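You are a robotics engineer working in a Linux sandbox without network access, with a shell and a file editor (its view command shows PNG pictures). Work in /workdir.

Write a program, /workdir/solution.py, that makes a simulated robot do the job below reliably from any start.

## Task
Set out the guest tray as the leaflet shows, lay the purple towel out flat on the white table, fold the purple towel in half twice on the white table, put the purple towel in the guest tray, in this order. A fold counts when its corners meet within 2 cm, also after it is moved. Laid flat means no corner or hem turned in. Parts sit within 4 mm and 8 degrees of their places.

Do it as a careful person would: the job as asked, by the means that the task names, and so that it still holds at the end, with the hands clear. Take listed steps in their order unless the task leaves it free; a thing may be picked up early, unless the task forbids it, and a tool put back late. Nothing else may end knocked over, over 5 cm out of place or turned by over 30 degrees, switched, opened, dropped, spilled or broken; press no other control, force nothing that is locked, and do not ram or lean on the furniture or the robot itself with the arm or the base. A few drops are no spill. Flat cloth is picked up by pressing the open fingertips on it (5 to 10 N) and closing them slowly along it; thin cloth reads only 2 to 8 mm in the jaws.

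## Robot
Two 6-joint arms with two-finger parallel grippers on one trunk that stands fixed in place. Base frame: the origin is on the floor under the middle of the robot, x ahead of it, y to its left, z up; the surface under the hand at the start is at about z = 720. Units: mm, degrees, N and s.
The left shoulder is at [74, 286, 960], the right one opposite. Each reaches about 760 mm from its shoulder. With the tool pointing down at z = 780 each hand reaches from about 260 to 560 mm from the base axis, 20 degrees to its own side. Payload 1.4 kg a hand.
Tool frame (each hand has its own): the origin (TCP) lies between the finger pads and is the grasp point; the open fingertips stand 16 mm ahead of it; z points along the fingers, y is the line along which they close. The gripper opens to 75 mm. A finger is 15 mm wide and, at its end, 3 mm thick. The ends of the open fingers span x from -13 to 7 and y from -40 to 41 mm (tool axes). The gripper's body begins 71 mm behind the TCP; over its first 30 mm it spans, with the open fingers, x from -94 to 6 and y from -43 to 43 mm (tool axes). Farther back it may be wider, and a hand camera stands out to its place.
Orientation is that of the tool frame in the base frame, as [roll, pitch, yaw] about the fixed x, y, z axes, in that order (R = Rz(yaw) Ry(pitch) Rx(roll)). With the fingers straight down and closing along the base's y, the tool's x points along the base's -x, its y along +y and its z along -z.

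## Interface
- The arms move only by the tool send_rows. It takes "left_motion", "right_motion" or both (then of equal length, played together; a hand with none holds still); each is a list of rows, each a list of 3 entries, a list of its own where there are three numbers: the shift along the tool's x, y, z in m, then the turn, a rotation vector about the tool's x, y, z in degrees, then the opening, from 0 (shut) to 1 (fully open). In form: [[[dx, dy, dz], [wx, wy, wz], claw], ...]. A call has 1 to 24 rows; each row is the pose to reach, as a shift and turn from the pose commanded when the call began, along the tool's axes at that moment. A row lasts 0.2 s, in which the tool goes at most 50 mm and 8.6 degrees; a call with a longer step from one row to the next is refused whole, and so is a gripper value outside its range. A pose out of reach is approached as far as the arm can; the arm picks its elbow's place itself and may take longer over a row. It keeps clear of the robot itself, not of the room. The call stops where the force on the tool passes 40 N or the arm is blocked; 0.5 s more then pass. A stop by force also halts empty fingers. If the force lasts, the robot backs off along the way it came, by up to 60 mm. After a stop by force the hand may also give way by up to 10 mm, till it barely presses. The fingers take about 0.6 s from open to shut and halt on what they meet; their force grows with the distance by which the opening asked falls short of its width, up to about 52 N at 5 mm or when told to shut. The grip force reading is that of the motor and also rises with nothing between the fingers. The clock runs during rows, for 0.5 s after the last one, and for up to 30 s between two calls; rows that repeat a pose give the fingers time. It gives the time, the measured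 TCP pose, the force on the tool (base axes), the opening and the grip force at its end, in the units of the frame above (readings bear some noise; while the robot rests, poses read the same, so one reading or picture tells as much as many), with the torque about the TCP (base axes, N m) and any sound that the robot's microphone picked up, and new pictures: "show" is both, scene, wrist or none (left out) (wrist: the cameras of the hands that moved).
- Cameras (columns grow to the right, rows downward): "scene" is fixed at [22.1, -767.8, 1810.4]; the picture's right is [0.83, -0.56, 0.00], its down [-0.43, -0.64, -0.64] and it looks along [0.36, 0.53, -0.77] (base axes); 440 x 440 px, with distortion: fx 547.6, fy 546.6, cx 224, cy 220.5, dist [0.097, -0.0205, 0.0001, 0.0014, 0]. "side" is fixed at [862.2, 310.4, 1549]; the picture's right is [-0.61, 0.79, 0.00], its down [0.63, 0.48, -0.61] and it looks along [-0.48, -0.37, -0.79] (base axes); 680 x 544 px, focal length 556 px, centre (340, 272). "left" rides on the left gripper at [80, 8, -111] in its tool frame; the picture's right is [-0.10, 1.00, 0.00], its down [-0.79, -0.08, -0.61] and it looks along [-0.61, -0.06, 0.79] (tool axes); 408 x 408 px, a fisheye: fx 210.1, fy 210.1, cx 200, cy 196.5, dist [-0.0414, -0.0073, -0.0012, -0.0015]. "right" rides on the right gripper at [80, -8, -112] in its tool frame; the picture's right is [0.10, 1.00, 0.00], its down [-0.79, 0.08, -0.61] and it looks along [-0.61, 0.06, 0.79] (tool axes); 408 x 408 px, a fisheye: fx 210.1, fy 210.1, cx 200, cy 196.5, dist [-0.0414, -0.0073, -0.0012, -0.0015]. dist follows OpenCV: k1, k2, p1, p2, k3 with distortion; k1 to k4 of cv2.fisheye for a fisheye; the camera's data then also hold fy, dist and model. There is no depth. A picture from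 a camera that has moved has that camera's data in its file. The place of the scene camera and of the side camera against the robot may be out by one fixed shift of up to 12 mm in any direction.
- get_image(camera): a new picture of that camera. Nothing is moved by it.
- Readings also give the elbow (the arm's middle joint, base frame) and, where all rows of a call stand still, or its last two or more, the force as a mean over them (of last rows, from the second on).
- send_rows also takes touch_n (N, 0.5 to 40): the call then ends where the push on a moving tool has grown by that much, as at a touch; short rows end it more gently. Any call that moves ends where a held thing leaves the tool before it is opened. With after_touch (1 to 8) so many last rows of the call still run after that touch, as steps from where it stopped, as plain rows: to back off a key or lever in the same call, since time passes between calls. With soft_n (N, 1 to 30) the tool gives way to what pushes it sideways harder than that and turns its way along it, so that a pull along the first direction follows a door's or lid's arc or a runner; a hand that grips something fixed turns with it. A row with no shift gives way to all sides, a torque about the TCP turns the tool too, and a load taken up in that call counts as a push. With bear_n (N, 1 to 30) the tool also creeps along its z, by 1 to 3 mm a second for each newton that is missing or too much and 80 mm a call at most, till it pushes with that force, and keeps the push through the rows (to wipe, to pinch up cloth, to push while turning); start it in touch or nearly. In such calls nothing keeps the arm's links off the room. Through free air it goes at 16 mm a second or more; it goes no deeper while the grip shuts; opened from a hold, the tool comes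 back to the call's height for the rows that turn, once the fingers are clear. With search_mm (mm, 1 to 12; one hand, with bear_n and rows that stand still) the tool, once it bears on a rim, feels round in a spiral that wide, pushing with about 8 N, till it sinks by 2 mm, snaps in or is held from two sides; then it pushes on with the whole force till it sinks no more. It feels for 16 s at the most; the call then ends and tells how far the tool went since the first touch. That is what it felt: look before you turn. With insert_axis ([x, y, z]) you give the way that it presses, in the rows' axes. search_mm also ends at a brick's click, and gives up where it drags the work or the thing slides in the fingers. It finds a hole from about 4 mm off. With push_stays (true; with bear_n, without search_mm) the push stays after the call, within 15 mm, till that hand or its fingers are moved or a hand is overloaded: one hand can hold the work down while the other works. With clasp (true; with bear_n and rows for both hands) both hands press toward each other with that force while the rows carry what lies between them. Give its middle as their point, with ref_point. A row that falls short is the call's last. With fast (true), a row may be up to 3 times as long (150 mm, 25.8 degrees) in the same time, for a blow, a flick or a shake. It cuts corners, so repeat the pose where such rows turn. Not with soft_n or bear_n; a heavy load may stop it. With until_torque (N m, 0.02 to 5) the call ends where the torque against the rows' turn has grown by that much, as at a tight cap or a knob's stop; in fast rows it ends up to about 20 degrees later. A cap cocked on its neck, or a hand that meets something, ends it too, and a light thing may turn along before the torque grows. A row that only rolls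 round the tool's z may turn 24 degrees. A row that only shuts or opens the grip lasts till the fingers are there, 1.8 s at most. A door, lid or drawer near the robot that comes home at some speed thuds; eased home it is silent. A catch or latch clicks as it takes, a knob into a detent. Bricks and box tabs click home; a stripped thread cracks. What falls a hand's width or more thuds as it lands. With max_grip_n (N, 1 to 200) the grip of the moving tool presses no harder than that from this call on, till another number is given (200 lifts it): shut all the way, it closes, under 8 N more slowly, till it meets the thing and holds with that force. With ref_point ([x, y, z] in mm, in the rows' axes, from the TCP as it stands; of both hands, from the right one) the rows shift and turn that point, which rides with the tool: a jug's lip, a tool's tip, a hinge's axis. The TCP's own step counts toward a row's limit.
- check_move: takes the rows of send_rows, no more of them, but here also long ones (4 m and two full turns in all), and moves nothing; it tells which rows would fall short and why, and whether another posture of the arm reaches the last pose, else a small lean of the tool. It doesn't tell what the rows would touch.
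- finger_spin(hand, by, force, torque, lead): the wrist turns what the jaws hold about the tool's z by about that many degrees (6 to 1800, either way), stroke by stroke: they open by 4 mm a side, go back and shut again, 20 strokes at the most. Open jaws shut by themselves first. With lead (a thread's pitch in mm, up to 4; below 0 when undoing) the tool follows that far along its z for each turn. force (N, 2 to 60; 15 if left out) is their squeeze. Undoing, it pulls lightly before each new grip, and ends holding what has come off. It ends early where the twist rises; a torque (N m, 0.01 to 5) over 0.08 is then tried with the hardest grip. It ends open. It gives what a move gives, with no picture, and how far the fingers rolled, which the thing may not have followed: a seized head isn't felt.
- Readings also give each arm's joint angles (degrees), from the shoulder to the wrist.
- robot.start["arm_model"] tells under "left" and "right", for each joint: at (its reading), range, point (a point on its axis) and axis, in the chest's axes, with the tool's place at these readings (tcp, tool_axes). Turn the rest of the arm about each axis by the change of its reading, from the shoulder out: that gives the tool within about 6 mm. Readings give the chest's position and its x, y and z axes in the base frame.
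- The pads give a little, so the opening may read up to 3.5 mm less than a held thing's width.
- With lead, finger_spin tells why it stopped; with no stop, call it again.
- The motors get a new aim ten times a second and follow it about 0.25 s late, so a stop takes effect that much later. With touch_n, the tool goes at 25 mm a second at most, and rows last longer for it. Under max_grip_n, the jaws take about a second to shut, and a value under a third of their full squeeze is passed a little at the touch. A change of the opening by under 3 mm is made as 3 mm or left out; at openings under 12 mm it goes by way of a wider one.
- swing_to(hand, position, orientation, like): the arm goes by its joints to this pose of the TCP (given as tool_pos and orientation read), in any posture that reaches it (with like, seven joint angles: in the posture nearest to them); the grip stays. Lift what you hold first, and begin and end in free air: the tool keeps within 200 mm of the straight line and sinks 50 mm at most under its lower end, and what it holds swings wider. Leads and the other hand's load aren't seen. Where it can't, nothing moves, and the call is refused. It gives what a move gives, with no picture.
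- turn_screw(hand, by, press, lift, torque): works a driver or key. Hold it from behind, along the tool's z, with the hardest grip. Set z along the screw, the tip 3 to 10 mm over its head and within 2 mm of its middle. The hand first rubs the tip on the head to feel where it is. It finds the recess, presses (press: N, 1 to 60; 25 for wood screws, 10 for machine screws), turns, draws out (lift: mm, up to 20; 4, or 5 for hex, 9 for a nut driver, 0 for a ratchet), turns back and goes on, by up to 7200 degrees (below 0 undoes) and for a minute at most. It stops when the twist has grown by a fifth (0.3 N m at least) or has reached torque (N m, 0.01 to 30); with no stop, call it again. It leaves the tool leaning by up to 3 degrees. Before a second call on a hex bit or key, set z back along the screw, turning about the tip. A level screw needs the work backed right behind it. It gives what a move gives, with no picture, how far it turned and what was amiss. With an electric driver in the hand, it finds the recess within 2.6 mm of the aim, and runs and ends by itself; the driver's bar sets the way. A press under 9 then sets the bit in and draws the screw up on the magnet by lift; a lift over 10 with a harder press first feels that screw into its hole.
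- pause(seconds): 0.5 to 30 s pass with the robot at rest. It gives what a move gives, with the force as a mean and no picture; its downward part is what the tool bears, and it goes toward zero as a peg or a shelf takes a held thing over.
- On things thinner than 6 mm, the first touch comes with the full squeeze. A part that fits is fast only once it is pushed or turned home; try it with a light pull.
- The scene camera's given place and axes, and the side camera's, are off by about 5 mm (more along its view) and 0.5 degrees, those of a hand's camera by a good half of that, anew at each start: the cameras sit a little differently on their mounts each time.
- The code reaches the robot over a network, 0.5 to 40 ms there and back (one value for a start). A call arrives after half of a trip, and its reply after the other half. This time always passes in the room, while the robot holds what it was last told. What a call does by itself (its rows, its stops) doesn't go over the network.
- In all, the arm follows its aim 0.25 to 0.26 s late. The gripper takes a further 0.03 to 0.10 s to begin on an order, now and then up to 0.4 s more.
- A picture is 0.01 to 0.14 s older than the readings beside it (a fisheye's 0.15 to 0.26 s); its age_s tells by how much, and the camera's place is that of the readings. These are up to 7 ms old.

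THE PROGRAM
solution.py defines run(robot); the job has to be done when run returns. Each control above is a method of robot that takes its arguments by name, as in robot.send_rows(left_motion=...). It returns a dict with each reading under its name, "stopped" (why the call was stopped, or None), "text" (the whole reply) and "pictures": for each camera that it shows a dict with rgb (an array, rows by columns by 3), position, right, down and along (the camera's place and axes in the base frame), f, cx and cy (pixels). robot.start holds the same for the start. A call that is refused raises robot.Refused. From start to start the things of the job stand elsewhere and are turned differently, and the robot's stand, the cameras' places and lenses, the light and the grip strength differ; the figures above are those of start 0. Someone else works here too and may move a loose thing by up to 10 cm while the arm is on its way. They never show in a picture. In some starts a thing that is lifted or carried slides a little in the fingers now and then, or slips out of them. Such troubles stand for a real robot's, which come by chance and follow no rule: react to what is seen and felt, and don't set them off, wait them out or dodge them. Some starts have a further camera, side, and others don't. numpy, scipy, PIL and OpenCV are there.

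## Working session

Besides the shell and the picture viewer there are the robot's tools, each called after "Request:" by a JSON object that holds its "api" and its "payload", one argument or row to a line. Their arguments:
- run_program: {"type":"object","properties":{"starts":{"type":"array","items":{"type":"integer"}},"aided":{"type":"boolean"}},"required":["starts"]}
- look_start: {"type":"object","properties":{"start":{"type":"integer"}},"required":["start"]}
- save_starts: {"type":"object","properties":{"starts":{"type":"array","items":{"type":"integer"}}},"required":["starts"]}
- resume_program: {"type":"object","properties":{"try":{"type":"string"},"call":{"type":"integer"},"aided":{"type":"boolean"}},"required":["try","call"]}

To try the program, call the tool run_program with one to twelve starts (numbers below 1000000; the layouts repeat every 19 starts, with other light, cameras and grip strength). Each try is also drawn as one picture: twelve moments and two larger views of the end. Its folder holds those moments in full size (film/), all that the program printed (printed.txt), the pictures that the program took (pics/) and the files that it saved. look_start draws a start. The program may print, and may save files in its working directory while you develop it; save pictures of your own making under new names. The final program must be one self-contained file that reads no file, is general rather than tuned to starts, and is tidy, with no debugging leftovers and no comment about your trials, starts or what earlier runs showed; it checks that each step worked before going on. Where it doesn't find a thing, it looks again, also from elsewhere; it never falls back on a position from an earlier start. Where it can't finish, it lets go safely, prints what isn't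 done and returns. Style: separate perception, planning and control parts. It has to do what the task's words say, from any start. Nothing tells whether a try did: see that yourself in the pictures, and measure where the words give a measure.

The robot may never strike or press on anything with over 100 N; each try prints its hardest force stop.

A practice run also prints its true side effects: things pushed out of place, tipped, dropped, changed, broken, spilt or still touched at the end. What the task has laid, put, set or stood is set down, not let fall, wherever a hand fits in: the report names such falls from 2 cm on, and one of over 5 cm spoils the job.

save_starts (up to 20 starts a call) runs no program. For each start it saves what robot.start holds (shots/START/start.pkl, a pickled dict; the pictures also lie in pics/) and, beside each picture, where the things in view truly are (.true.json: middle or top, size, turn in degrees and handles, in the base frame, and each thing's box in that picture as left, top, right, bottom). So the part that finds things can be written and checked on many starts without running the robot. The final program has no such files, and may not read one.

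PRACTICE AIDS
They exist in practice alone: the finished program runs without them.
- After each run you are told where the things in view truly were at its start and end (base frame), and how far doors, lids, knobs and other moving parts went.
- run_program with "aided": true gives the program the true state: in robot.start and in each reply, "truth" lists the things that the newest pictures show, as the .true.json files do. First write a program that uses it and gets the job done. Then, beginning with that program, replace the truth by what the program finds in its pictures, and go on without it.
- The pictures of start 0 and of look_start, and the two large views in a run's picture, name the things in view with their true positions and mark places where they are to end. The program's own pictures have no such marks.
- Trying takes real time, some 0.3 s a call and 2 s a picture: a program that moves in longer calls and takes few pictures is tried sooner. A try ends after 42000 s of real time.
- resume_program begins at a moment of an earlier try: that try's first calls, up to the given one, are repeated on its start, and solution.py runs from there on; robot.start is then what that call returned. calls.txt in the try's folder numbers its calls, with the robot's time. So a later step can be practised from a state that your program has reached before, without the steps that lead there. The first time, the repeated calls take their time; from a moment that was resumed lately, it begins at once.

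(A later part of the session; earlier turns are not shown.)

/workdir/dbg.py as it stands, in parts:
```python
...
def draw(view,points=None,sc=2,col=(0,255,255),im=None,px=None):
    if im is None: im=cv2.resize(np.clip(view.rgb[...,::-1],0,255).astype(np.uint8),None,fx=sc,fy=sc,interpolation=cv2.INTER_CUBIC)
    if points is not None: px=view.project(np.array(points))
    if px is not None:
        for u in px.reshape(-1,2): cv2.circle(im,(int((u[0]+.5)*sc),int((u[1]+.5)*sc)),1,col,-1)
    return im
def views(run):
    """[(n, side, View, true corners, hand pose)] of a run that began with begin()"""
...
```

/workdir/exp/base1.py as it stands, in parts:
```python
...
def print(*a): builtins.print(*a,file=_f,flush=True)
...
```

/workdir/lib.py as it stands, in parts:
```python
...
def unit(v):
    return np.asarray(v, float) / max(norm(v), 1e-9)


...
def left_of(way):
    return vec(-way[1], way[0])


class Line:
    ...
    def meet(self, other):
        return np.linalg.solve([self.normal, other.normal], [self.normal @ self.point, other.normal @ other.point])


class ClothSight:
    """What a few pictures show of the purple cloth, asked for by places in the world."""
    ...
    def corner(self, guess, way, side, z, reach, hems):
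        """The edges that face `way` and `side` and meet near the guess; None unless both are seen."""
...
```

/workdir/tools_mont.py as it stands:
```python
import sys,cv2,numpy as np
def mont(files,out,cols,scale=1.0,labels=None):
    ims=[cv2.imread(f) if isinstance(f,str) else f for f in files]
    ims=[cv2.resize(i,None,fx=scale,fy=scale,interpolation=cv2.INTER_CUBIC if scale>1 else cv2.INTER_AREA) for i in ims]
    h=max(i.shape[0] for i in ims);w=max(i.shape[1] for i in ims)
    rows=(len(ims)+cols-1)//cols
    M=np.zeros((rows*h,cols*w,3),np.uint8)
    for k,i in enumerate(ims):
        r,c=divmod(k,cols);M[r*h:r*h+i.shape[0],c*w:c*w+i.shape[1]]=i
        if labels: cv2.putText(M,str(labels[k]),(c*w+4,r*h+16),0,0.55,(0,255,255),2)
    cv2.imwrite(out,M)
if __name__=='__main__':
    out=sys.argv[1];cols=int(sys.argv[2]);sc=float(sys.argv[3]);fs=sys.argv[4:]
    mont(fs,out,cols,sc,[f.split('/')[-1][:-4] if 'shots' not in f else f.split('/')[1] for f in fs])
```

```bash
cd /workdir; cat src/j_control.py src/k_scene.py src/m_towel.py
```

```text
# =============================================================================
# Control: moving the true hands through the world
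# =============================================================================

MOST_ROWS = 24
JOINT_STEP = vec(7.5, 7.5, 7.5, 7.5, 7.5, 10.0)


class Trouble(Exception):
    """A step did not work."""


def in_steps(starts, waypoints, stride, swing, least=1):
    """Poses for one row each, taking several hands together in straight lines through their waypoints."""
    rows = []
    for goals in waypoints:
        steps = [start.step_to(goal) for start, goal in zip(starts, goals)]
        count = max(least, *[math.ceil(max(norm(step[:3]) / stride, norm(step[3:]) / swing)) for step in steps])
        rows += [[start.blend(goal, (k + 1) / count) for start, goal in zip(starts, goals)] for k in range(count)]
        starts = goals
    return rows


class Aim:
    """What an arm is told: the pose as its motors read it, the opening, and how hard the fingertips press down."""

    def __init__(self, pose, opening, press, slack, rows=1):
        self.pose, self.opening, self.press, self.slack, self.rows = pose, opening, press, slack, rows


class Body:
    """The robot's controls, with its latest readings."""

    def __init__(self, robot):
        self.robot = robot
        self.left, self.right = Arm(self, "left"), Arm(self, "right")
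        self.take(robot.start)

    def take(self, readings):
        self.readings = readings
        for arm in (self.left, self.right):
            arm.joints = arm.model.joints_of(readings, arm.side)
            arm.width = float(readings[arm.side + "_gripper_width"])
            arm.force = np.array(readings[arm.side + "_force"], float)

    def send(self, aims, **options):
        """Sends {arm: [aim for each row]}; gives why the call ended early, or None."""
        motions = {}
        for arm, own in aims.items():
            steps = [arm.aim.pose.inverse() @ aim.pose for aim in own]
            motions[arm.side + "_motion"] = [[(step.p / 1000).tolist(), turn_vector(step.R).tolist(),
                                              float(np.clip(aim.opening / FULL_OPENING, 0, 1))]
                                             for step, aim in zip(steps, own)]
        self.take(self.robot.send_rows(**motions, **options))
        ended = self.readings["stopped"] or next((key for key in self.readings if "out of reach" in key), None)
        for arm, own in aims.items():
            arm.aim = own[-1]
            if ended:
                arm.aim = Aim(read_pose(self.readings, arm.side), own[-1].opening, 0.0, np.zeros(6))
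        return ended

    def move(self, goals, stride=35.0, swing=7.0, rows=1, dwell=0, opening=None, press=None, **options):
        """Takes {arm: [waypoints]} together in straight lines, in at least so many rows, while the opening and
        the press change evenly to the given ones. Gives why that ended early, or None."""
        arms = list(goals)
        count = max(len(own) for own in goals.values())
        waypoints = [[own[min(k, len(own) - 1)] for own in goals.values()] for k in range(count)]
        starts = [arm.pose for arm in arms]
        path = in_steps(starts, waypoints, stride, swing)
        if len(path) < rows:
            path = [[start.blend(goal, (k + 1) / rows) for start, goal in zip(starts, waypoints[-1])] for k in range(rows)]
        ramp = np.r_[np.arange(1, len(path) + 1) / len(path), np.ones(dwell)]
        path += [path[-1]] * dwell
        wishes = {}
        for k, arm in enumerate(arms):
            openings = arm.aim.opening + (0 if opening is None else opening - arm.aim.opening) * ramp
            presses = arm.aim.press + (0 if press is None else press - arm.aim.press) * ramp
            wishes[arm] = list(zip([poses[k] for poses in path], openings, presses))
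        done, ended = 0, None
        while done < len(path) and not ended:
            aims = {arm: [arm.aim] for arm in arms}
            for together in zip(*[arm.aims_for(wishes[arm][done:done + MOST_ROWS]) for arm in arms]):
                parts = in_steps([own[-1].pose for own in aims.values()], [[aim.pose for aim in together]], 48.0, 8.4,
                                 min(max(aim.rows for aim in together), 8))
                if len(aims[arms[0]]) + len(parts) > MOST_ROWS + 1:
                    break
                for k, (own, aim) in enumerate(zip(aims.values(), together)):
                    own += [Aim(poses[k], aim.opening, aim.press, aim.slack) for poses in parts]
                done += 1
            ended = self.send({arm: own[1:] for arm, own in aims.items()}, **options)
        return ended

    def settle(self, goals, tolerance=1.0, tries=3, **options):
        """Takes out what the soft joints leave of the way to {arm: pose}."""
        for _ in range(tries):
            off = {arm: [goal] for arm, goal in goals.items() if norm((arm.pose.p - goal.p) * vec(1, 1, 0.5)) > tolerance}
            if off:
                self.move(off, dwell=1, **options)

    def jaws(self, arms, opening, **options):
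        """Takes the fingers there with the hands at rest."""
        return self.send({arm: [Aim(arm.aim.pose, opening, arm.aim.press, arm.aim.slack)] for arm in arms}, **options)

    def pause(self, seconds):
        self.take(self.robot.pause(seconds=seconds))


class Arm:
    """One arm, spoken to in poses of its true hand in the world."""

    def __init__(self, body, side):
        start = body.robot.start
        self.body, self.side = body, side
        self.model = ArmModel(start, side)
        self.given_mount = read_pose(start, side).inverse() @ camera_pose(start["pictures"][side])
        self.mount = self.given_mount
        self.mount_errors = []
        self.joints = self.width = self.force = None
        self.aim = Aim(read_pose(start, side), FULL_OPENING, 0.0, np.zeros(6))

    @property
    def pose(self):
        return self.model.true_chain(self.joints)[0]

    @property
    def tip(self):
        return self.pose.outward(UP * FINGERTIP)

    def aims_for(self, wishes):
        """Aims that take the true hand from where it is through these (pose, opening, press).

        Each joint keeps the lead that its aim has over it now. The lead is changed by what friction
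        takes where the joint turns back, and by what the joint gives under the press.
        """
        model, joints, slack = self.model, self.joints, self.aim.slack
        told = model.solve(self.aim.pose, joints, model.chain)
        lead = np.zeros(6) if told is None else told - joints - model.lead(joints, slack, self.aim.press)
        aims = []
        for pose, opening, press in wishes:
            before, joints = joints, self._joints_for(pose, joints)
            slack = np.clip(slack + (joints - before) / 0.15, -1, 1)
            told = model.chain(joints + lead + model.lead(joints, slack, press))[0]
            aims.append(Aim(told, opening, press, slack, int(np.max(np.abs(joints - before) / JOINT_STEP) + 0.9) or 1))
        return aims

    def _joints_for(self, pose, near):
        """Where the arm is too short for the pose, the hand leans outward till it gets there."""
        outward = direction(heading(pose.p - self.model.base))
        for lean in range(0, 50, 2):
            joints = self.model.solve(Pose(pose.p, turn(vec(outward[1], -outward[0], 0) * lean) @ pose.R), near)
            if joints is not None and self.model.to_stops(joints)[2:4].min() > 1.0:
                return joints
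        raise Trouble(f"the {self.side} hand can't reach {np.round(pose.p)}")

    def move(self, *waypoints, **options):
        return self.body.move({self: waypoints}, **options)

    def shift(self, shift, **options):
        return self.move(self.pose.shifted(shift), **options)

    def settle(self, goal, **options):
        self.body.settle({self: goal}, **options)

    def jaws(self, opening, **options):
        return self.body.jaws([self], opening, **options)

    def picture(self):
        picture = self.body.robot.get_image(camera=self.side)["pictures"][self.side]
        return View(picture, self.pose @ self.mount, self.mount, self.width)

    def learn_mount(self, view):
        errors = measure_mount(view, self.given_mount)
        if errors is not None:
            self.mount_errors.append(errors)
            self.mount = view.mount = self.given_mount.nudged(np.median(self.mount_errors, axis=0))


# =============================================================================
# The job: finding the tray, and teaching each arm where it truly is
# =============================================================================


class Scene:
    """Where the tray and its board are. Every picture that shows the tray refines the model of its arm."""

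    def __init__(self, body):
        self.body = body
        self.tray = self.board = None

    def look(self, arm):
        view = arm.picture()
        fit = fit_tray(view, self.tray, vec(3, 3, 3, 0.6, 0.6, 0.6), (5, 3, 2, 2))
        if fit.share < 0.4 and fit.agreeing < 150 and self._find_moved_tray(view):
            return view
        if fit.agreeing > 45 and fit.share > 0.4:
            view.camera = view.camera.nudged(fit.values)
            arm.model.learn(arm.joints, arm.mount, view.camera, fit.information)
        return view

    def _find_moved_tray(self, view):
        rough = search_tray(view, self.tray.yaw + np.arange(-30.0, 31.0, 5.0))
        if rough is None:
            return False
        fit = fit_tray(view, rough, vec(15, 15, 1, 0.2, 0.2, 4), (10, 7, 5, 3, 2, 2))
        if fit.agreeing < 150 or fit.share < 0.6:
            return False
        tray = view.camera @ view.camera.nudged(fit.values).inverse() @ rough
        self.tray = on_floor(tray.outward(UP * TRAY_TOP), tray.yaw)
        return True

    def sight_tray(self, arm):
        """Teaches an arm that may still be far off; tells whether its picture showed the tray."""
        view = arm.picture()
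        arm.learn_mount(view)
        tray = self.tray or search_tray(view)
        if tray is None:
            return False
        for start in (view.camera, match_tray_area(view, tray)):
            view.camera = start
            for reaches in ((12, 9, 7, 5, 3, 2), (4, 3, 2, 2)):
                fit = fit_tray(view, tray, vec(60, 60, 60, 10, 10, 10), reaches)
                view.camera = view.camera.nudged(fit.values)
            if fit.agreeing > 130 and fit.share > 0.55:
                if self.tray is None:
                    self.tray, self.board = tray, tray @ on_floor(BOARD_MIDDLE)
                arm.model.learn(arm.joints, arm.mount, view.camera, fit.information)
                return True
        return False

    def find_tray(self):
        left, right = self.body.left, self.body.right
        if self.sight_tray(left) or self.sight_tray(right):
            return
        for y in (-200.0, -350.0, -80.0):
            right.move(Pose((380, y, 980), hand_axes()), dwell=2)
            if self.sight_tray(right):
                return
        raise Trouble("the tray isn't found")

    def teach(self, arm, poses):
        seen = 0
        for pose in poses:
            if arm.model.room(pose) > 5:
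                arm.move(pose, dwell=2)
                seen += self.sight_tray(arm)
        if seen < 2:
            raise Trouble(f"the {arm.side} hand's camera doesn't show the tray clearly")


# =============================================================================
# The job: the towel
# =============================================================================

PINCH_PRESS = 8.0
PULL_PRESS = 5.0
LEAST_CLOTH = {1: 1.5, 2: 5.0, 4: 15.0}


class TowelWork:
    def __init__(self, body, scene):
        self.body, self.scene = body, scene
        self.left, self.right = body.left, body.right
        self.place = Workplace(scene.board)

    def park_right(self):
        arm = self.right
        arm.move(in_reach(arm.model, at_height(arm.pose.p, max(arm.pose.p[2], 870)), arm.pose.yaw - 180),
                 in_reach(arm.model, (330, self.place.board_side - 190, 920), 50.0))

    def park_right_far(self):
        self.right.move(in_reach(self.right.model, (200, -560, 950), -40.0))

    def survey(self, layers, xs):
        """The towel's outline, seen by the left hand from above these x; once more from higher up if need be."""
        arm, views = self.left, []
        for z, sideways in ((930, 0), (990, 50), (990, -50)):
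            for x in sorted(xs, key=lambda x: abs(x - arm.pose.p[0])):
                y = self.place.middle + (30 if layers < 2 else 0) + sideways
                arm.move(in_reach(arm.model, (x, y, z), 0.0), opening=0, dwell=2)
                views.append(self.scene.look(arm))
            towel = find_towel(ClothSight(*views), TABLE + layers * LAYER, *self.place.bounds)
            if towel is not None:
                trace("survey", towel.corners.astype(int).tolist(), towel.lengths, towel.widths, truth=True)  #dev
                self.sight = ClothSight(*views)
                return towel
        raise Trouble("the towel isn't found")

    def lay_flat(self):
        for _ in range(8):
            towel = self.survey(1, (340, 520))
            pulls = flattening_pulls(towel, self.place)
            if not pulls:
                return towel
            self.draw(next((pull for pull in pulls if pull.room(self.left.model) > 3), pulls[-1]))
        raise Trouble("the towel doesn't lie flat")

    def turn_doubled(self, towel):
        for _ in range(6):
            pull = next_turn(towel, self.place)
            if pull is None:
                return towel
            self.draw(pull, 2)
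            towel = self.survey(2, (350, 480))
        raise Trouble("the towel isn't turned for its second fold")

    def draw(self, pull, layers=1, force=PULL_PRESS, opening=FULL_OPENING):
        arm = self.left
        touch = pull.poses(arm.model, TABLE + 2 * layers)[0]
        arm.move(touch.shifted(UP * 70), touch.shifted(UP * 14), opening=opening)
        self.press({arm: touch}, force)
        z = TABLE + 2 * layers + arm.pose.p[2] - touch.p[2]
        arm.move(*pull.poses(arm.model, z)[1:], stride=20, swing=4, dwell=1)
        trace("drawn", *[(s[0], round(s[1])) for s in (pull.stations[0], pull.stations[-1])], arm.tip, arm.force, "z", round(z))  #dev
        arm.shift(UP * 6, rows=2, press=0)
        arm.shift(UP * 50)

    def press(self, poses, force):
        """Sets the fingertips down at these poses and presses with about this force."""
        self.body.move({arm: [pose] for arm, pose in poses.items()}, rows=3, dwell=1, press=force)
        trace("pressed", *[(arm.tip, arm.force) for arm in poses])  #dev
        for _ in range(2):
            for arm in poses:
                arm.aim.press = max(arm.force[2], 0.0)
            if all(abs(arm.force[2] - force) < 2.5 for arm in poses):
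                return
            self.body.move({arm: [at_level(pose, min(pose.p[2], arm.pose.p[2]) if arm.force[2] < 2 else arm.pose.p[2])]
                            for arm, pose in poses.items()}, rows=2, press=force)

    def pinch(self, poses, shift):
        """Presses the open fingertips down and shuts them slowly, while the hands move by `shift`."""
        arms = list(poses)
        self.press(poses, PINCH_PRESS)
        goals = {arm: [arm.pose.shifted(at_height(shift, 0))] for arm in arms}
        for _ in range(3):
            rows = max(2, round(max(arm.aim.opening for arm in arms) / 8))
            if not self.body.move(goals, rows=rows, dwell=1, opening=0, press=PINCH_PRESS):
                break
            for arm in arms:
                arm.aim.opening = arm.width
        trace("pinched", *[(arm.tip, arm.force, arm.width) for arm in arms])  #dev
        self.body.move({arm: [arm.pose.shifted(UP * 3)] for arm in arms}, rows=2, opening=0, press=0)

    def take_edge(self, fold):
        for end in reversed(fold.ends):
            pose = fold.pinch_pose(end)
            end.arm.move(pose.shifted(UP * 90), pose.shifted(UP * 30), opening=fold.opening, dwell=2)
        ends = fold.ends
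        for _ in range(3):
            for end in ends:
                lines = ClothSight(end.arm.picture()).corner(end.corner, -fold.way, fold.side(end), fold.top, 22.0, fold.hems)
                trace("corner", end.corner, lines and lines[0].meet(lines[1]), truth=True)  #dev
                if lines is not None:
                    end.corner = lines[0].meet(lines[1])
            poses = {end.arm: fold.pinch_pose(end) for end in ends}
            self.body.move({arm: [pose.shifted(UP * 10)] for arm, pose in poses.items()}, rows=2)
            self.body.settle({arm: pose.shifted(UP * 10) for arm, pose in poses.items()}, tolerance=2.0, tries=1)
            self.pinch(poses, fold.way * fold.opening / 4)
            ends = [end for end in ends if end.arm.width < LEAST_CLOTH[fold.layers]]
            if not ends or _ == 2:
                return
            self.spread({end.arm: poses[end.arm] for end in ends}, fold.opening)
        raise Trouble("the towel's edge isn't in the fingers")

    def spread(self, poses, opening):
        """Undoes a pinch: the fingers open while they press, back to where they stood, and rise."""
        self.body.move({arm: [arm.pose.shifted(UP * -3)] for arm in poses}, rows=2, press=PULL_PRESS)
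        self.body.move({arm: [at_level(pose, arm.pose.p[2])] for arm, pose in poses.items()}, rows=6, dwell=1, opening=opening)
        self.body.move({arm: [arm.pose.shifted(UP * 6)] for arm in poses}, rows=2, press=0)
        self.body.move({arm: [pose.shifted(UP * 32)] for arm, pose in poses.items()}, dwell=2)

    def find_goals(self, fold, reach):
        sights = {}
        for end in fold.ends:
            sights[end] = ClothSight(end.arm.picture())
            lines = sights[end].corner(end.goal, fold.way, fold.side(end), fold.top, reach, fold.hems)
            trace("goal", end.goal, lines and lines[0].meet(lines[1]), truth=end is fold.ends[-1])  #dev
            if lines is not None:
                end.goal = lines[0].meet(lines[1])
        fold.square_to_goals()
        return sights

    def shortfall(self, fold, end, sight):
        """By how much the laid-over edge will stay short of its goal, from how much cloth the fold has taken."""
        inside = end.goal - fold.side(end) * 45
        loop = sight.edge(inside - fold.way * fold.length / 2, -fold.way, 60.0, fold.top + 3 * fold.layers, 30.0)
        by_loop = loop and 2 * (-loop.beyond(inside) - fold.length / 2 + 4)
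        expected = 2 * STRIPE_PITCH + (0.8 * by_loop if loop else 15)
        stripe = fold.layers == 1 and sight.stripe(inside - fold.way * expected, fold.way, 60.0, fold.top + 6, 24.0) or None
        by_stripe = stripe and stripe.beyond(inside) - 2 * STRIPE_PITCH
        trace("short", end.arm.side, "loop", by_loop and round(by_loop, 1), "stripe", by_stripe and round(by_stripe, 1), "tip", round((end.goal - end.arm.tip[:2]) @ fold.way), round((end.goal - end.arm.tip[:2]) @ fold.side(end)), round(end.arm.tip[2]), "w", end.arm.width)  #dev
        return by_stripe and by_stripe - TUNE["stripe", end.flank] if fold.layers == 1 else 0

    def fold(self, fold):
        self.take_edge(fold)
        self.body.move(fold.raised(), stride=24, swing=6, dwell=2)
        self.find_goals(fold, 45.0)
        lowest = 58.0 if fold.layers == 1 else 48.0
        self.body.move({end.arm: fold.arc(end, lowest) for end in fold.ends}, stride=22, swing=6, dwell=2)
        short = {end: lowest + fold.bite - 17 + TUNE['back', fold.layers, end.flank] for end in fold.ends}
        for reach in (26.0, 14.0, 14.0):
            sights = self.find_goals(fold, reach)
            missing = {end: self.shortfall(fold, end, sights[end]) or 0.0 for end in fold.ends}
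            if max(missing.values()) < 4:
                break
            for end in fold.ends:
                short[end] = (end.goal - end.arm.tip[:2]) @ fold.way - np.clip(missing[end], 0, 20)
            self.body.move({end.arm: [fold.pose(end, short[end], lowest)] for end in fold.ends}, rows=2, dwell=1)
        if fold.layers == 2:
            short = {end: TUNE["tip", end.flank] + TUNE["on", 2] for end in fold.ends}
        self.body.move({end.arm: [fold.pose(end, short[end] - TUNE["on", fold.layers], TUNE["low", fold.layers])] for end in fold.ends}, rows=3, dwell=2)
        sights = self.find_goals(fold, 12.0)  #dev
        [self.shortfall(fold, end, sights[end]) for end in fold.ends]  #dev
        self.unroll([end.arm for end in fold.ends], fold.way)

    def unroll(self, arms, way):
        """Opens the fingers with the trailing one at rest, then lets that one sweep the tuck open."""
        self.body.move({arm: [arm.pose.shifted(at_height(way * TUNE["sweep"][0], 4))] for arm in arms}, rows=4, dwell=1, opening=44)
        self.body.move({arm: [arm.pose.shifted(at_height(way * TUNE["sweep"][1], 22)), arm.pose.shifted(at_height(way * TUNE["sweep"][1], 110))]
                        for arm in arms}, stride=20)

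    def fold_once(self, towel):
        self.fold(Fold(towel, 1, self.place, self.left, self.right))
        self.park_right()
        return self.survey(2, (430,))

    def fold_again(self, towel):
        self.last = Fold(towel, 2, self.place, self.left, self.right)
        self.fold(self.last)
        self.park_right()
        return self.survey(4, (410,))

    def carry(self, towel):
        arm = self.left
        self.park_right_far()
        carry = Carry(towel, self.scene.tray, arm.model)
        pose = carry.pinch_pose()
        arm.move(pose.shifted(UP * 100), pose.shifted(UP * 34), opening=carry.opening, dwell=1)
        arm.settle(pose.shifted(UP * 34), tolerance=2.0, tries=1)
        for _ in range(3):
            self.pinch({arm: pose}, vec(0, 0))
            if arm.width > LEAST_CLOTH[4] or _ == 2:
                break
            self.spread({arm: pose}, carry.opening)
            pose = pose.shifted(at_height(-carry.pick_way * 8, 0))
            arm.move(pose.shifted(UP * 34), dwell=1)
        arm.picture()  #dev
        trace("held", arm.tip, arm.width, truth=True)  #dev
        arm.move(*carry.way_over(arm.pose), stride=28, swing=6, dwell=2)
        self.scene.look(arm)
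        trace("over", arm.tip, arm.width, truth=True)  #dev
        arm.move(*carry.way_down(), stride=18, swing=5, dwell=1)
        arm.picture()  #dev
        trace("down", arm.tip, arm.width, arm.force, truth=True)  #dev
        arm.shift(at_height(carry.way * (carry.opening / 2 - 8), 0), rows=8, dwell=1, opening=carry.opening)
        trace("opened", arm.tip, arm.width, arm.force)  #dev
        arm.move(arm.pose.shifted(UP * 50), in_reach(arm.model, at_height(carry.foot + carry.way * 60 + LEFT * 20, 900), carry.yaw), dwell=2)
```

```bash
cd /workdir; cat exp/dev.py exp/e20.py; cat dbg.py; cat t45.py; cat t47.py; cat dry.py; cat build.py
```

```text
# ---------------------------------------------------------------- development harness
import os, pickle, builtins, traceback
np.set_printoptions(precision=1, suppress=True, linewidth=220)
START = int(os.getcwd().split('start')[-1].split('_')[0]) if 'start' in os.getcwd() else 0
VARIANT = START // 19
_out = open('out.txt', 'w') if 'runs' in os.getcwd() else None
def say(*a): builtins.print(*a, file=_out, flush=True)
def wall():
    open('.t', 'w').write('x'); return os.stat('.t').st_mtime
class Recorder:
    def __init__(s, robot):
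        s.robot = robot; s.start = robot.start; s.Refused = robot.Refused; s.truth = {}; s.n = 0; s.t0 = wall(); s.f = open('log.pkl', 'wb'); s.clock = 0
        s.keep('start', {}, robot.start)
    def keep(s, name, kw, res):
        for t in res.get('truth', []): s.truth[t['name']] = t
        s.clock = res.get('clock', s.clock)
        pickle.dump((name, kw, res), s.f); s.f.flush(); return res
    def __getattr__(s, name):
        def call(**kw):
            s.n += 1
            res = s.keep(name, kw, getattr(s.robot, name)(**kw))
            odd = [f'{k}:{str(v)[:70]}' for k, v in res.items() if ('short' in k or 'sound' in k or 'reach' in k) and v]
            if res.get('stopped') or odd: say(f'   #{s.n} t={s.clock}', (res.get('stopped') or '')[:90], odd or '')
            return res
        return call
    def mark(s, *a): say(f'#{s.n} t={s.clock:.0f} w={wall() - s.t0:.0f}', *a)
    def state(s, body, scene):
        pickle.dump(dict(n=s.n, tray=(scene.tray.p, scene.tray.R), board=(scene.board.p, scene.board.R), truth=s.truth, start={k: v for k, v in s.start.items()},
                         **{a.side: (a.aim.pose.p, a.aim.pose.R, a.aim.opening, a.aim.press, a.aim.slack, a.model.errors, a.model.sightings, a.mount.p, a.mount.R) for a in (body.left, body.right)}), open(f'state{s.n}.pkl', 'wb'))
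    def towel(s, tag='', cam=None):
        if cam: s.get_image(camera=cam)
        t = s.truth['purple towel']; C = np.array(t['own_corners'])
        s.mark('TOWEL', tag, C.astype(int).tolist(), 'sides', np.linalg.norm(C - np.roll(C, -1, 0), axis=1).astype(int), 'top', t['top_z'], 'open', t['lies_open']); return C
REC = []
def fmt(a):
    if isinstance(a, (tuple, list)) and any(isinstance(b, np.ndarray) for b in a): return ' '.join(fmt(b) for b in a) + ' |'
    return str(np.round(a).astype(int).tolist()).replace(' ', '') if isinstance(a, np.ndarray) else str(a).replace(', ', ',')
def trace(*a, truth=False):
    t = REC[0].truth.get('purple towel') if truth else None
    REC[0].mark(*[fmt(b) for b in a], *(['TRUE', fmt(np.array(t['own_corners'])), t['lies_open']] if t else []))
def begin(robot, teach=('left', 'right')):
    rec = Recorder(robot); REC[:] = [rec]; body = Body(rec); scene = Scene(body); L, R = body.left, body.right
    if rec.truth:
        t = rec.truth['bamboo guest tray']['centre']; scene.tray = on_floor(t); scene.board = scene.tray @ on_floor(BOARD_MIDDLE)
    rec.fake = getattr(type(robot), 'fake', False)
    if rec.fake: scene.sight_tray = lambda arm: True; scene.look = lambda arm: None
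    scene.find_tray(); T = scene.tray.p
    def P(x, y, z, *a): return Pose((T[0] + x, T[1] + y, z), hand_axes(*a))
    if 'left' in teach:
        scene.teach(L, [in_reach(L.model, (T[0] + x, T[1] + y, z), yaw, lean) for x, y, z, yaw, lean in ((-20, 150, 890, -70, 10), (70, 130, 860, -20, 15), (20, 110, 900, 50, 0))])
    L.move(Pose((330, max(T[1] + 450, 250), 930), hand_axes(0, 10)))
    if 'right' in teach:
        scene.teach(R, [in_reach(R.model, (T[0] + x, T[1] + y, z), yaw, lean) for x, y, z, yaw, lean in ((0, -120, 930, 0, 10), (0, -60, 880, -60, 0), (20, 0, 880, 30, 20), (-30, 130, 880, 80, 25))])
    rec.mark('taught')
    return rec, body, scene, L, R
def resumed(robot, path):
    S = pickle.load(open(path, 'rb')); now = robot.start; rec = Recorder(robot); REC[:] = [rec]; rec.start = S['start']; rec.truth = {**S['truth'], **rec.truth}; rec.fake = False
    body = Body(rec); scene = Scene(body); scene.tray = Pose(*S['tray']); scene.board = Pose(*S['board'])
    for a in (body.left, body.right):
        v = S[a.side]; a.aim = Aim(Pose(v[0], v[1]), *v[2:5]); a.model.errors, a.model.sightings, a.mount = v[5], v[6], Pose(v[7], v[8])
    body.pause(0.5)
    return rec, body, scene, body.left, body.right
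def run(robot):
    try: experiment(robot)
    except Exception: say('CRASH', *[l.split(', ', 1)[-1][:150] for l in traceback.format_exc().split('\n')[1:] if l.startswith('  File') or not l.startswith(' ')][-6:]); builtins.print('failed, see out.txt')
#        sense carry
TABLEV={2:(1,'A'),3:(1,'B'),7:(1,'C'),9:(1,'D'),16:(1,'E'),0:(1,'F'),
 5:(1,'D'),15:(-1,'A'),1:(-1,'B'),12:(-1,'C'),17:(-1,'D'),18:(-1,'F')}
v=TABLEV.get(START%19,TABLEV[2]);M=v[0]>0
TUNE={("on",1):14,("on",2):12,("low",1):14,("low",2):14,"sweep":(22,15),('bite',1):30,('bite',2):44,('outside',1):18,('outside',2):18,'tail':20,'across':10,'drag':8,('stripe',1):7,('stripe',-1):0,'sense':v[0],
 ('right',1):(0,30,7 if M else 21),('left',1):(0,20,-11 if M else 2),('right',2):(30,18,0) if M else (25,26,-4),('left',2):(-15,24,0) if M else (-20,26,0),
 ('back',1,1):0,('back',1,-1):0,('back',2,-1):2 if M else 4,('back',2,1):2 if M else 0,('tip',-1):38,('tip',1):37,('tilt',1):0,('tilt',2):5}
# closing along v?, u0, v0 (pinch middle from the corner), lift, drag u, drag v
CARRY={'A':(1,100,55,100,0,50),'B':(1,60,55,140,80,35),'C':(1,100,67,90,0,0),'D':(0,55,32,190,150,15),'E':(0,148,58,190,-175,0),'F':(1,100,108,130,0,-85)}
def trial(w,t,rec,k):
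    L=w.left;across,u0,v0,lift,du,dv=CARRY[v[1]]
    U,V=t.left*v[0],t.ahead;corner=t.far_left if M else t.far_right
    grip=corner-U*u0-V*v0;close=V if across else U
    out=heading(grip-L.model.base[:2]);yaw=wrap(heading(close)+90-out,180)+out
    pose=tips_level_at(L.model,at_height(grip,TABLE+8),yaw,0)
    L.move(pose.shifted(UP*100),pose.shifted(UP*34),opening=75,dwell=1);L.settle(pose.shifted(UP*34),tolerance=2.0,tries=1)
    globals()['PINCH_PRESS']=(8.0,12.0,10.0)[k]
    for n in range(3):
        w.pinch({L:pose},vec(0,0))
        if L.width>13.5: break
        w.spread({L:pose},75);L.picture();rec.towel('MISS')
    else: return
    L.picture();rec.towel('HELD')
    low=L.pose;D=at_height(U*du+V*dv,0)
    def at(s,h): return in_reach(L.model,low.p-D*s+UP*h,yaw)
    L.move(low.shifted(UP*20),at(.5,.6*lift),at(1,lift),stride=24,dwell=2);L.picture();rec.towel('HUNG')
    L.move(at(1,lift*.8),at(.62,lift*.55),at(.25,lift*.27),low.shifted(UP*8),stride=16,dwell=1);L.picture();rec.towel('DOWN')
    w.press({L:pose},4.0)
    w.spread({L:pose},75)
def experiment(robot):
    rec,body,scene,L,R=begin(robot)
    w=TowelWork(body,scene)
    if rec.fake:
        C=[np.array(rec.truth['purple towel']['own_corners'])[:,:2]];p=w.place
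        def rect(c,hx,hy,h=0,hems=(True,False)): return Outline([np.array(c)+turned(vec(a*hx,b*hy),h) for a,b in((1,-1),(1,1),(-1,1),(-1,-1))],1,hems)
        seq=[Outline(C[0],1,(True,False)),rect((p.near+205,p.middle),205,135),rect((394,p.middle),102,135),rect((389 if M else 432,p.middle+90),102,135,43*v[0]),rect(p.turned+vec(50*M,0),135,102,4,(False,True))]+[rect((392,p.turned[1]),68,102,0,(False,True))]*5
        if C[0][:2,0].mean()<p.far-30: seq.insert(1,rect((p.far-120,p.middle),120,135))
        globals()['find_towel']=lambda *a:seq.pop(0)
        ClothSight.corner=ClothSight.edge=ClothSight.stripe=lambda *a,**k:None;scene.look=lambda a:a.picture()
    say('variant',v,'yb',w.place.board_side)
    w.park_right()
    t=w.lay_flat();rec.towel('FLAT')
    t=w.fold_once(t);rec.towel('FOLD1')
    t=w.turn_doubled(t);rec.towel('TURNED');rec.state(body,scene)
    t=w.fold_again(t);rec.towel('FOLD2');rec.state(body,scene)
    w.park_right_far()
    for k in range(3):
        trial(w,t,rec,k);t=w.survey(4,(410,));rec.towel('AGAIN')
from lib import *
import pickle,glob
from tools_mont import mont
np.set_printoptions(precision=1,suppress=True,linewidth=220)
def logs(run):
    f=open(glob.glob(f'/workdir/runs/{run}/log.pkl')[0],'rb');out=[]
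    while True:
        try: out.append(pickle.load(f))
        except Exception: return out
class Done(Exception): pass
class Replay:
    Refused=Done
    def __init__(s,run): s.log=logs(run);s.start=s.log[0][2];s.n=0
    def __getattr__(s,name):
        def call(**kw):
            s.n+=1
            if s.n>=len(s.log) or s.log[s.n][0]!=name: raise Done(f'{s.n} {name}')
            return s.log[s.n][2]
        return call
def draw(view,points=None,sc=2,col=(0,255,255),im=None,px=None):
    if im is None: im=cv2.resize(np.clip(view.rgb[...,::-1],0,255).astype(np.uint8),None,fx=sc,fy=sc,interpolation=cv2.INTER_CUBIC)
    if points is not None: px=view.project(np.array(points))
    if px is not None:
        for u in px.reshape(-1,2): cv2.circle(im,(int((u[0]+.5)*sc),int((u[1]+.5)*sc)),1,col,-1)
    return im
def views(run):
    """[(n, side, View, true corners, hand pose)] of a run that began with begin()"""
    import os
    fn=f'/workdir/tmp/v_{run}.pkl';log=logs(run)
    rp=Replay(run);body=Body(rp);scene=Scene(body);truth={}
    def tr(res):
        for t in res.get('truth',[]): truth[t['name']]=t
    tr(log[0][2])
    if os.path.exists(fn): saved=pickle.load(open(fn,'rb'))
    else:
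        if truth: scene.tray=on_floor(truth['bamboo guest tray']['centre']);scene.board=scene.tray@on_floor(BOARD_MIDDLE)
        for n,(name,kw,res) in enumerate(log[:17]):
            if name=='get_image' and kw['camera'] in('left','right'):
                rp.n=n-1;scene.sight_tray(getattr(body,kw['camera']))
            elif n and 'clock' in res and 'left_tool_pos' in res: body.take(res)
        saved={a.side:(a.model.errors,a.mount.p,a.mount.R) for a in(body.left,body.right)};pickle.dump(saved,open(fn,'wb'))
    for a in(body.left,body.right): a.model.errors=saved[a.side][0];a.mount=Pose(*saved[a.side][1:])
    out=[]
    for n,(name,kw,res) in enumerate(log):
        tr(res)
        if 'left_joint angles' in res and name!='get_image': body.take(res)
        if n>8 and name=='get_image' and kw['camera'] in('left','right'):
            a=getattr(body,kw['camera']);rp.n=n-1
            out.append((n,a.side,a.picture(),np.array(truth['purple towel']['own_corners']) if truth else None,a.pose))
    return out
def topdown(v,x0,x1,y0,y1,z=724,res=1.0):
    X,Y=np.meshgrid(np.arange(x1,x0,-res),np.arange(y1,y0,-res),indexing='ij');px=v.project(np.stack([X,Y,X*0+z],-1))
    im=np.clip(sample(v.rgb,px),0,255)*(0.3+0.7*v.shows(px))[...,None]
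    return np.ascontiguousarray(im[...,::-1].astype(np.uint8)),(lambda p:(int((y1-p[1])/res),int((x1-p[0])/res)))
import sys,re,glob,numpy as np
def f(D): return str(np.round(D).astype(int).tolist()).replace(' ','').replace('],[','|').replace('[[','[').replace(']]',']')
rows=[];show=sys.argv[2].split(',') if len(sys.argv)>2 else ['FOLD2','AGAIN','END']
for fn in glob.glob(f'runs/{sys.argv[1]}_start*/out.txt'):
    o=[];M=False;W=[]
    for l in open(fn):
        if l.startswith('variant'): o+=[l[8:].split('yb')[0].replace(' ',''),fn.split('start')[1][:-8].rjust(2)];M=l.startswith('variant (1,')
        if 'CRASH' in l: o.append(l[-70:].strip())
        if ' pinched ' in l: W.append('/'.join(re.findall(r'\] (\S+) \|',l)))
        m=re.search(r'TOWEL (\w+) (\[\[.*?\]\])',l)
        if not m: continue
        C=np.array(eval(m[2]),float);top=re.search(r'top (\d+)',l)[1]
        if m[1]=='FOLD1':
            v=(C[1]-C[0])[:2];v/=np.linalg.norm(v);A=np.array([[v[1],-v[0],0],[v[0],v[1],0],[0,0,1]]).T
            o.append('w'+','.join(W)+' 1:'+f(np.array([C[2]-C[1],C[3]-C[0]])@A));W=[]
        elif m[1] in show:
            order=[0,3,2,1] if M else [1,2,3,0];D=C[order]-C[order[0]]
            D=np.c_[-D[:,0],-D[:,1],D[:,2]] if m[1]=='END' else np.c_[D[:,1]*(1 if M else -1),D[:,0],D[:,2]]
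            H=np.linalg.norm(D[:,None,:2]-D[None,:,:2],axis=2)
            o.append(('w'+','.join(W)+' ')*bool(W)+m[1][0]+f(D[1:])+f'={H.max():.0f}');W=[]
    rows.append(' '.join(o))
print('(u hemward, v outward, z) bottom to top');print(*sorted(rows),sep='\n')
import sys,re,glob,numpy as np
for run in sys.argv[1:]:
  for fn in sorted(glob.glob(f'runs/{run}_start*/out.txt')):
    T=open(fn).read();L=T[T.index('TOWEL FLAT'):T.index('TOWEL FOLD1')+200].split('\n')
    C1=np.array(eval(re.search(r'TOWEL FOLD1 (\[\[.*?\]\])',T)[1]),float);v=(C1[1]-C1[0])[:2];W=np.linalg.norm(v);v/=W
    tr=[np.array(eval(re.search(r'TRUE (\[\[.*?\]\])',l)[1]),float) for l in L if ' goal ' in l and 'TRUE' in l]
    off=lambda C:(int((C[3]-C[0])[:2]@v),int((C[2]-C[1])[:2]@v))
    sh=[re.search(r'tip (\S+) (\S+) (\S+) w (\S+)',l).groups() for l in L if ' short ' in l and ' tip ' in l][-2:]
    g=[np.array(eval(re.findall(r'\[\d+,-?\d+\]',l)[1 if len(re.findall(r'\[\d+,-?\d+\] ',l+' '))>1 else 0])) for l in L if ' goal ' in l][-2:]
    co=[np.array(eval(re.findall(r'\[\d+,-?\d+\]',l)[1])) for l in L if ' corner ' in l and 'None' not in l][:2]
    pi=[np.array(eval(x)) for x in re.findall(r'(\[\d+,-?\d+,\d+\]) \[',[l for l in L if ' pinched ' in l][-1])]
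    C0=np.array(eval(re.search(r'TOWEL FLAT (\[\[.*?\]\])',T)[1]),float);v0=(C0[2]-C0[3])[:2];v0/=np.linalg.norm(v0)
    ins=[int((pi[0][:2]-co[0])@v0),int((co[1]-pi[1][:2])@v0)] if len(co)==2 and len(pi)==2 else None
    print(run,fn.split('start')[1][:-8].rjust(2),re.search(r'variant (.*?) yb (\S+)',T)[1].replace(' ',''),'yb',round(float(re.search(r'yb (\S+)',T)[1])),'inset',ins,'tips',[(s[0],s[1],s[3]) for s in sh],'goalerr',[int((g[0]-C1[0,:2])@v),int((g[1]-C1[1,:2])@v)],'held',off(tr[-1]),'free',off(C1),'W',int(W))
"""kinematic dry run: python dry.py start [start...]"""
import sys,os,json,glob,pickle,runpy
from lib import *
class Refused(Exception): pass
class Fake:
    Refused=Refused;fake=True
    def __init__(s,k):
        s.start=pickle.load(open(f'/workdir/shots/{k%19}/start.pkl','rb'));T={}
        for f in glob.glob(f'/workdir/shots/{k%19}/pics/*.true.json'):
            for t in json.load(open(f))['things']: T[t['name']]=t
        s.start['truth']=list(T.values());s.start['stopped']=None;s.r={k:v for k,v in s.start.items() if k!='truth'};s.m={h:ArmModel(s.start,h) for h in('left','right')}
    def send_rows(s,**kw):
        r=dict(s.r);n=0
        for h in s.m:
            rows=kw.get(h+'_motion')
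            if not rows: continue
            n=len(rows);assert n<=24
            p0=read_pose(r,h);last=Pose();q=s.m[h].joints_of(r,h)
            for d,w,g in rows:
                P=Pose(np.array(d)*1000,turn(w));st=last.step_to(P);assert norm(st[:3])<50 and norm(st[3:])<8.6,st;last=P
                qq=q;q=s.m[h].solve(p0@P,q,s.m[h].chain);assert q is not None,(h,qq,(p0@P).p,d);lim=s.m[h].limits
                if (q<lim[:,0]+2).any() or (q>lim[:,1]-2).any(): s.limit(h,q,(p0@P).p)
            P=p0@P;r[h+'_tool_pos']=P.p;r[h+'_orientation']=Rotation.from_matrix(P.R).as_euler('xyz',degrees=True);r[h+'_joint angles']=np.insert(q,2,0);r[h+'_gripper_width']=max(g*75,15.)
        r['clock']+=n*.2+.5;s.r=r;return r
    def limit(s,h,q,p):
        if s.r['clock']!=getattr(s,'lc',-1) and getattr(s,'nl',0)<3: print('   LIMIT',round(s.r['clock']),h,q.round(),p.round());s.nl=getattr(s,'nl',0)+1
        s.lc=s.r['clock']
    def pause(s,seconds): return s.r
    def get_image(s,camera): return {'pictures':{camera:s.start['pictures'][camera]}}
for k in map(int,sys.argv[1:]):
    d=f'/workdir/tmp/dry_start{k}';os.makedirs(d,exist_ok=True);os.chdir(d);print('=====',k)
    runpy.run_path('/workdir/solution.py')['run'](Fake(k))
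import glob,sys
def source(final=False):
    text=''.join(open(f).read() for f in sorted(glob.glob('/workdir/src/*.py')))
    return ''.join(l for l in text.splitlines(True) if not(final and l.rstrip().endswith('#dev')))
if __name__=='__main__':
    open('/workdir/lib.py','w').write(source()+'\ndef trace(*a,**k): pass\n')
    if len(sys.argv)>1: open('/workdir/solution.py','w').write(source(True) if sys.argv[1]=='final' else source()+'\n\n'+open('/workdir/exp/dev.py').read()+'\n\n'+open(sys.argv[1]).read())
```

```bash
cd /workdir; python build.py; cat > t48.py <<'E'
# side-edge measurement errors vs truth, for the far corners in fold 1 (goal pictures)
from dbg import *
import sys,re
rows=[]
for k in (2,3,7,9,16,0,5,15,1,12,17,18):
    run=f'023_start{k}';T=open(f'runs/{run}/out.txt').read()
    n0=int(re.search(r'#(\d+) t=\S+ w=\S+ TOWEL FLAT',T)[1]);n1=int(re.search(r'#(\d+) t=\S+ w=\S+ TOWEL FOLD1',T)[1])
    ng=[int(m) for m in re.findall(r'#(\d+) t=\S+ w=\S+ goal',T) if n0<int(m)<n1]
    nc=[int(m) for m in re.findall(r'#(\d+) t=\S+ w=\S+ corner',T) if n0<int(m)<n1]
    V=views(run);o=[]
    for n,side,v,C,hand in V:
        if n not in ng[-4:]+nc[:2]: continue
        i={'right':0,'left':1}[side] if n in ng else {'right':3,'left':2}[side]
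        way=unit((C[0]-C[1])[:2]);way=left_of(way)*(1 if n in ng else -1);sd=unit((C[0]-C[1])[:2])*(1 if side=='right' else -1)
        s=ClothSight(v);r=[]
        for z in (720,724.5):
            L=s.corner(C[i,:2],way,sd,z,22.0,(True,False))
            r.append(None if L is None else (L[0].meet(L[1])-C[i,:2])@np.array([way,sd]).T)
        if r[0] is not None and r[1] is not None: o.append(f"{side[0]}{'g' if n in ng else 'c'} {r[0].round().astype(int)}{r[1].round().astype(int)} cam{int((v.camera.p[:2]-C[i,:2])@sd)},{int(v.camera.p[2]-720)}")
    print(k,*o)
E
python t48.py
```

```text
2 rc [-8 -9][-8 -7] cam49,165 lc [-1 12][-2  9] cam-89,163 rg [7 7][5 9] cam78,172 lg [1 4][ 0 -1] cam-108,191 rg [6 9][ 4 12] cam79,130 lg [0 7][-1  3] cam-107,148
3 rc [-5 -6][-6 -4] cam44,160 lc [-4  2][-4 -1] cam-99,152 rg [6 1][5 3] cam61,174 lg [-1 -3][-2 -5] cam-113,187 rg [4 1][3 3] cam62,142
7 rc [-7 -4][-8 -1] cam70,142 lc [-2  3][-1  0] cam-100,153 rg [7 7][ 5 11] cam96,138 rg [8 9][ 5 13] cam97,99 lg [5 1][ 3 -4] cam-113,146
9 rc [-6 -6][-7 -4] cam67,153 lc [-6  4][-6  1] cam-95,157 rg [7 5][5 7] cam97,147 lg [ 3 -2][ 2 -5] cam-114,192 rg [8 5][5 9] cam98,99
16 rc [-8 -2][-8  1] cam72,142 lc [-2  3][-2  0] cam-93,154 rg [ 5 12][ 3 15] cam93,151 lg [0 2][-1 -4] cam-109,186 rg [ 4 15][ 1 18] cam96,109
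0 rc [-9 -6][-9 -4] cam49,159 lc [-8  5][-8  2] cam-90,148 rg [7 5][5 7] cam88,154 lg [5 3][3 0] cam-108,184 rg [6 6][4 9] cam87,115 lg [5 3][ 4 -2] cam-108,141
5 rc [-5 -5][-6 -3] cam47,169 lc [-6  6][-6  3] cam-97,158 rg [5 0][4 2] cam71,176 lg [1 3][ 0 -2] cam-116,190 rg [5 0][3 2] cam71,140
15 rc [-6 -8][-7 -7] cam46,165 lc [-6  3][-6  0] cam-91,152 rg [8 1][6 3] cam55,176 lg [ 2 -3][ 1 -5] cam-99,185 rg [8 1][6 3] cam57,132 lg [ 1 -1][ 0 -5] cam-101,142
1 rc [-9 -5][-9 -4] cam49,167 lc [3 0][ 3 -2] cam-95,156 rg [7 8][ 5 10] cam78,163 lg [-6 -4][-6 -6] cam-100,188 rg [ 7 10][ 5 13] cam81,115 lg [-5 17][-6 -8] cam-101,148
12 rc [-8 -5][-9 -3] cam48,160 lc [-6 11][-7  9] cam-95,165 rg [6 8][ 4 11] cam62,177 lg [ 4 28][ 3 25] cam-101,194 rg [ 6 10][ 4 12] cam64,137 lg [0 4][-5  1] cam-102,150
17 rc [-7 -3][-8 -2] cam44,165 lc [-7  0][-8 -2] cam-98,157 rg [6 6][4 8] cam56,181 lg [ 4 -3][ 4 -5] cam-103,193 rg [6 8][ 4 10] cam58,140 lg [4 8][3 4] cam-103,150
18 rc [-7 -6][-7 -3] cam67,146 lc [-2  0][-1 -3] cam-104,147 rg [8 8][ 5 11] cam85,136 lg [-1  0][-2 -2] cam-101,184 rg [8 9][ 5 13] cam86,92 lg [ 0 13][ 3 -5] cam-101,140
```

```bash
cd /workdir; for k in 2 16 5; do grep -n "TOWEL FLAT" -A22 runs/023_start$k/out.txt | cut -c1-150 | sed 's/TRUE.*//' | head -24; done; cat > t49.py <<'E'
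from dbg import *
import re
ims=[]
for k in (2,16):
    run=f'023_start{k}';T=open(f'runs/{run}/out.txt').read()
    n0=int(re.search(r'#(\d+) t=\S+ w=\S+ TOWEL FLAT',T)[1]);n1=int(re.search(r'#(\d+) t=\S+ w=\S+ TOWEL FOLD1',T)[1])
    vs=[v for n,side,v,C,hand in views(run) if n0<n<n1 and side=='right']
    ims+=[draw(v,sc=1) for v in (vs[:3]+vs[-1:])]
cv2.imwrite('tmp/a.png',np.vstack([np.hstack(ims[:4]),np.hstack(ims[4:8])]))
E
python t49.py
```

```text
10:#41 t=63 w=314 TOWEL FLAT [[624, 50, 727], [626, 315, 723], [215, 307, 725], [218, 30, 723]] sides [265 411 277 406] top 728.0 open 0.99
11-#44 t=72 w=338 corner [224,33] [226,37] 
12-#45 t=72 w=339 corner [222,309] [217,308] 
13-#47 t=74 w=358 pressed [230,66,721] [0,0,8] | [218,289,722] [-4,2,17] |
14-   #48 t=75.2  ['left hand out of reach, approached as far as the arm can:row 1 (row 1: the arm would meet the other arm; short by 8.0 mm and 1.']
15-   #49 t=76.0  ['left hand out of reach, approached as far as the arm can:row 1 (row 1: the arm would meet the other arm; short by 5.0 mm and 1.']
16-#50 t=78 w=410 pinched [244,65,720] [0,2,16] 4.4 | [236,288,721] [-2,2,18] 2.9 |
17-#53 t=82 w=457 goal [500,42] [513,61]
18-#54 t=82 w=460 goal [494,314] [503,326] 
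19-#56 t=86 w=517 goal [513,61] [513,49]
20-#57 t=86 w=522 goal [503,326] [497,323] 
21-#57 t=86 w=522 short right loop 10.0 stripe 16.1 tip 73 51 787 w 3.8
22-#57 t=86 w=522 short left loop 24.9 stripe 24.3 tip 62 20 783 w 2.8
23-#59 t=88 w=548 goal [513,49] [513,48]
24-#60 t=88 w=550 goal [497,323] [496,321] 
25-#60 t=88 w=550 short right loop 4.2 stripe 7.5 tip 56 40 786 w 3.8
26-#60 t=88 w=550 short left loop 3.6 stripe 7.5 tip 44 28 782 w 2.8
27-#62 t=89 w=568 goal [513,48] [513,47]
28-#63 t=89 w=570 goal [496,321] [497,322] 
29-#63 t=89 w=570 short right loop 4.7 stripe 4.4 tip 50 37 779 w 3.8
30-#63 t=89 w=570 short left loop 6.4 stripe 6.1 tip 44 30 782 w 2.8
31-#66 t=92 w=597 goal [513,47] [512,44]
32-#67 t=92 w=598 goal [497,322] [496,322] 
10:#40 t=60 w=322 TOWEL FLAT [[687, 158, 727], [682, 427, 723], [266, 416, 725], [279, 143, 723]] sides [269 416 273 408] top 727.0 open 0.99
11-#43 t=68 w=340 corner [286,147] [287,142] 
12-#44 t=68 w=341 corner [273,419] [271,420] 
13-#47 t=71 w=352 pressed [289,165,717] [0,3,10] | [272,398,720] [-1,0,10] |
14-#48 t=73 w=372 pinched [301,165,717] [-2,-3,6] 4.0 | [286,398,720] [0,1,7] 3.8 |
15-#51 t=77 w=438 goal [500,150] [507,147]
16-#52 t=77 w=440 goal [494,426] [493,417] 
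17-#54 t=81 w=489 goal [507,147] [504,129]
18-#55 t=81 w=491 goal [493,417] [490,411] 
19-#55 t=81 w=491 short right loop -1.3 stripe 11.7 tip 69 55 792 w 3.8
20-#55 t=81 w=491 short left loop 24.0 stripe 24.7 tip 67 24 783 w 3.8
21-#57 t=82 w=505 goal [504,129] [502,126]
22-#58 t=82 w=507 goal [490,411] [490,409] 
23-#58 t=82 w=507 short right loop -11.3 stripe 2.0 tip 55 41 785 w 3.8
24-#58 t=82 w=507 short left loop 1.4 stripe 7.0 tip 49 29 783 w 3.8
25-#60 t=84 w=534 goal [502,126] [500,123]
26-#61 t=84 w=537 goal [490,409] None 
27-#61 t=84 w=537 short right loop -18.4 stripe -0.2 tip 41 40 743 w 4.0
28-#61 t=84 w=537 short left loop 0.6 stripe 5.7 tip 35 32 739 w 3.8
29-#66 t=94 w=582 survey [[494,142],[489,407],[278,417],[288,136]] [206,211] [281,265] 
30-#66 t=94 w=582 TOWEL FOLD1 [[499, 140, 726], [490, 411, 723], [493, 399, 732], [496, 153, 738]] sides [271  15 246  17] top 760.0 open 0.51
31-#68 t=98 w=602 pressed [458,276,722] [-2,0,6] |
32-#69 t=101 w=645 drawn [462,275] 0 | [435,418] 45 | [447,410,723] [4,-2,8] z 722
10:#42 t=61 w=355 TOWEL FLAT [[681, 16, 727], [680, 287, 723], [264, 288, 725], [272, 15, 723]] sides [271 416 273 409] top 727.0 open 1.0
11-#45 t=70 w=375 corner [280,18] [278,18] 
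12-#46 t=70 w=377 corner [271,290] [268,288] 
13-#48 t=72 w=404 pressed [283,46,721] [0,-1,11] | [268,270,721] [-2,2,13] |
14-#50 t=75 w=445 pinched [293,47,722] [-2,-1,5] 6.1 | [288,264,722] [-1,2,5] 2.6 |
15-#53 t=80 w=500 goal [496,21] [508,21]
16-#54 t=80 w=502 goal [498,283] [507,292] 
17-#56 t=84 w=550 goal [508,21] [507,18]
18-#57 t=84 w=552 goal [507,292] [501,287] 
19-#57 t=84 w=552 short right loop 15.4 stripe 16.3 tip 70 41 792 w 3.8
20-#57 t=84 w=552 short left loop 17.5 stripe 18.9 tip 67 22 783 w 2.6
21-#59 t=85 w=570 goal [507,18] [506,17]
22-#60 t=85 w=572 goal [501,287] [500,286] 
23-#60 t=85 w=572 short right loop 11.2 stripe 11.4 tip 54 40 785 w 3.8
24-#60 t=85 w=572 short left loop 9.7 stripe 13.3 tip 54 29 782 w 2.6
25-#62 t=86 w=597 goal [506,17] [507,17]
26-#63 t=86 w=599 goal [500,286] [500,286] 
27-#63 t=86 w=599 short right loop 13.9 stripe 5.0 tip 45 35 779 w 3.8
28-#63 t=86 w=599 short left loop 9.9 stripe 6.2 tip 48 32 783 w 2.6
29-#66 t=89 w=632 goal [507,17] [506,17]
30-#67 t=89 w=634 goal [500,286] [501,286] 
31-#67 t=89 w=634 short right loop 3.2 stripe -7.2 tip 25 38 748 w 3.8
32-#67 t=89 w=634 short left loop 14.0 stripe 3.9 tip 35 31 740 w 2.6
```

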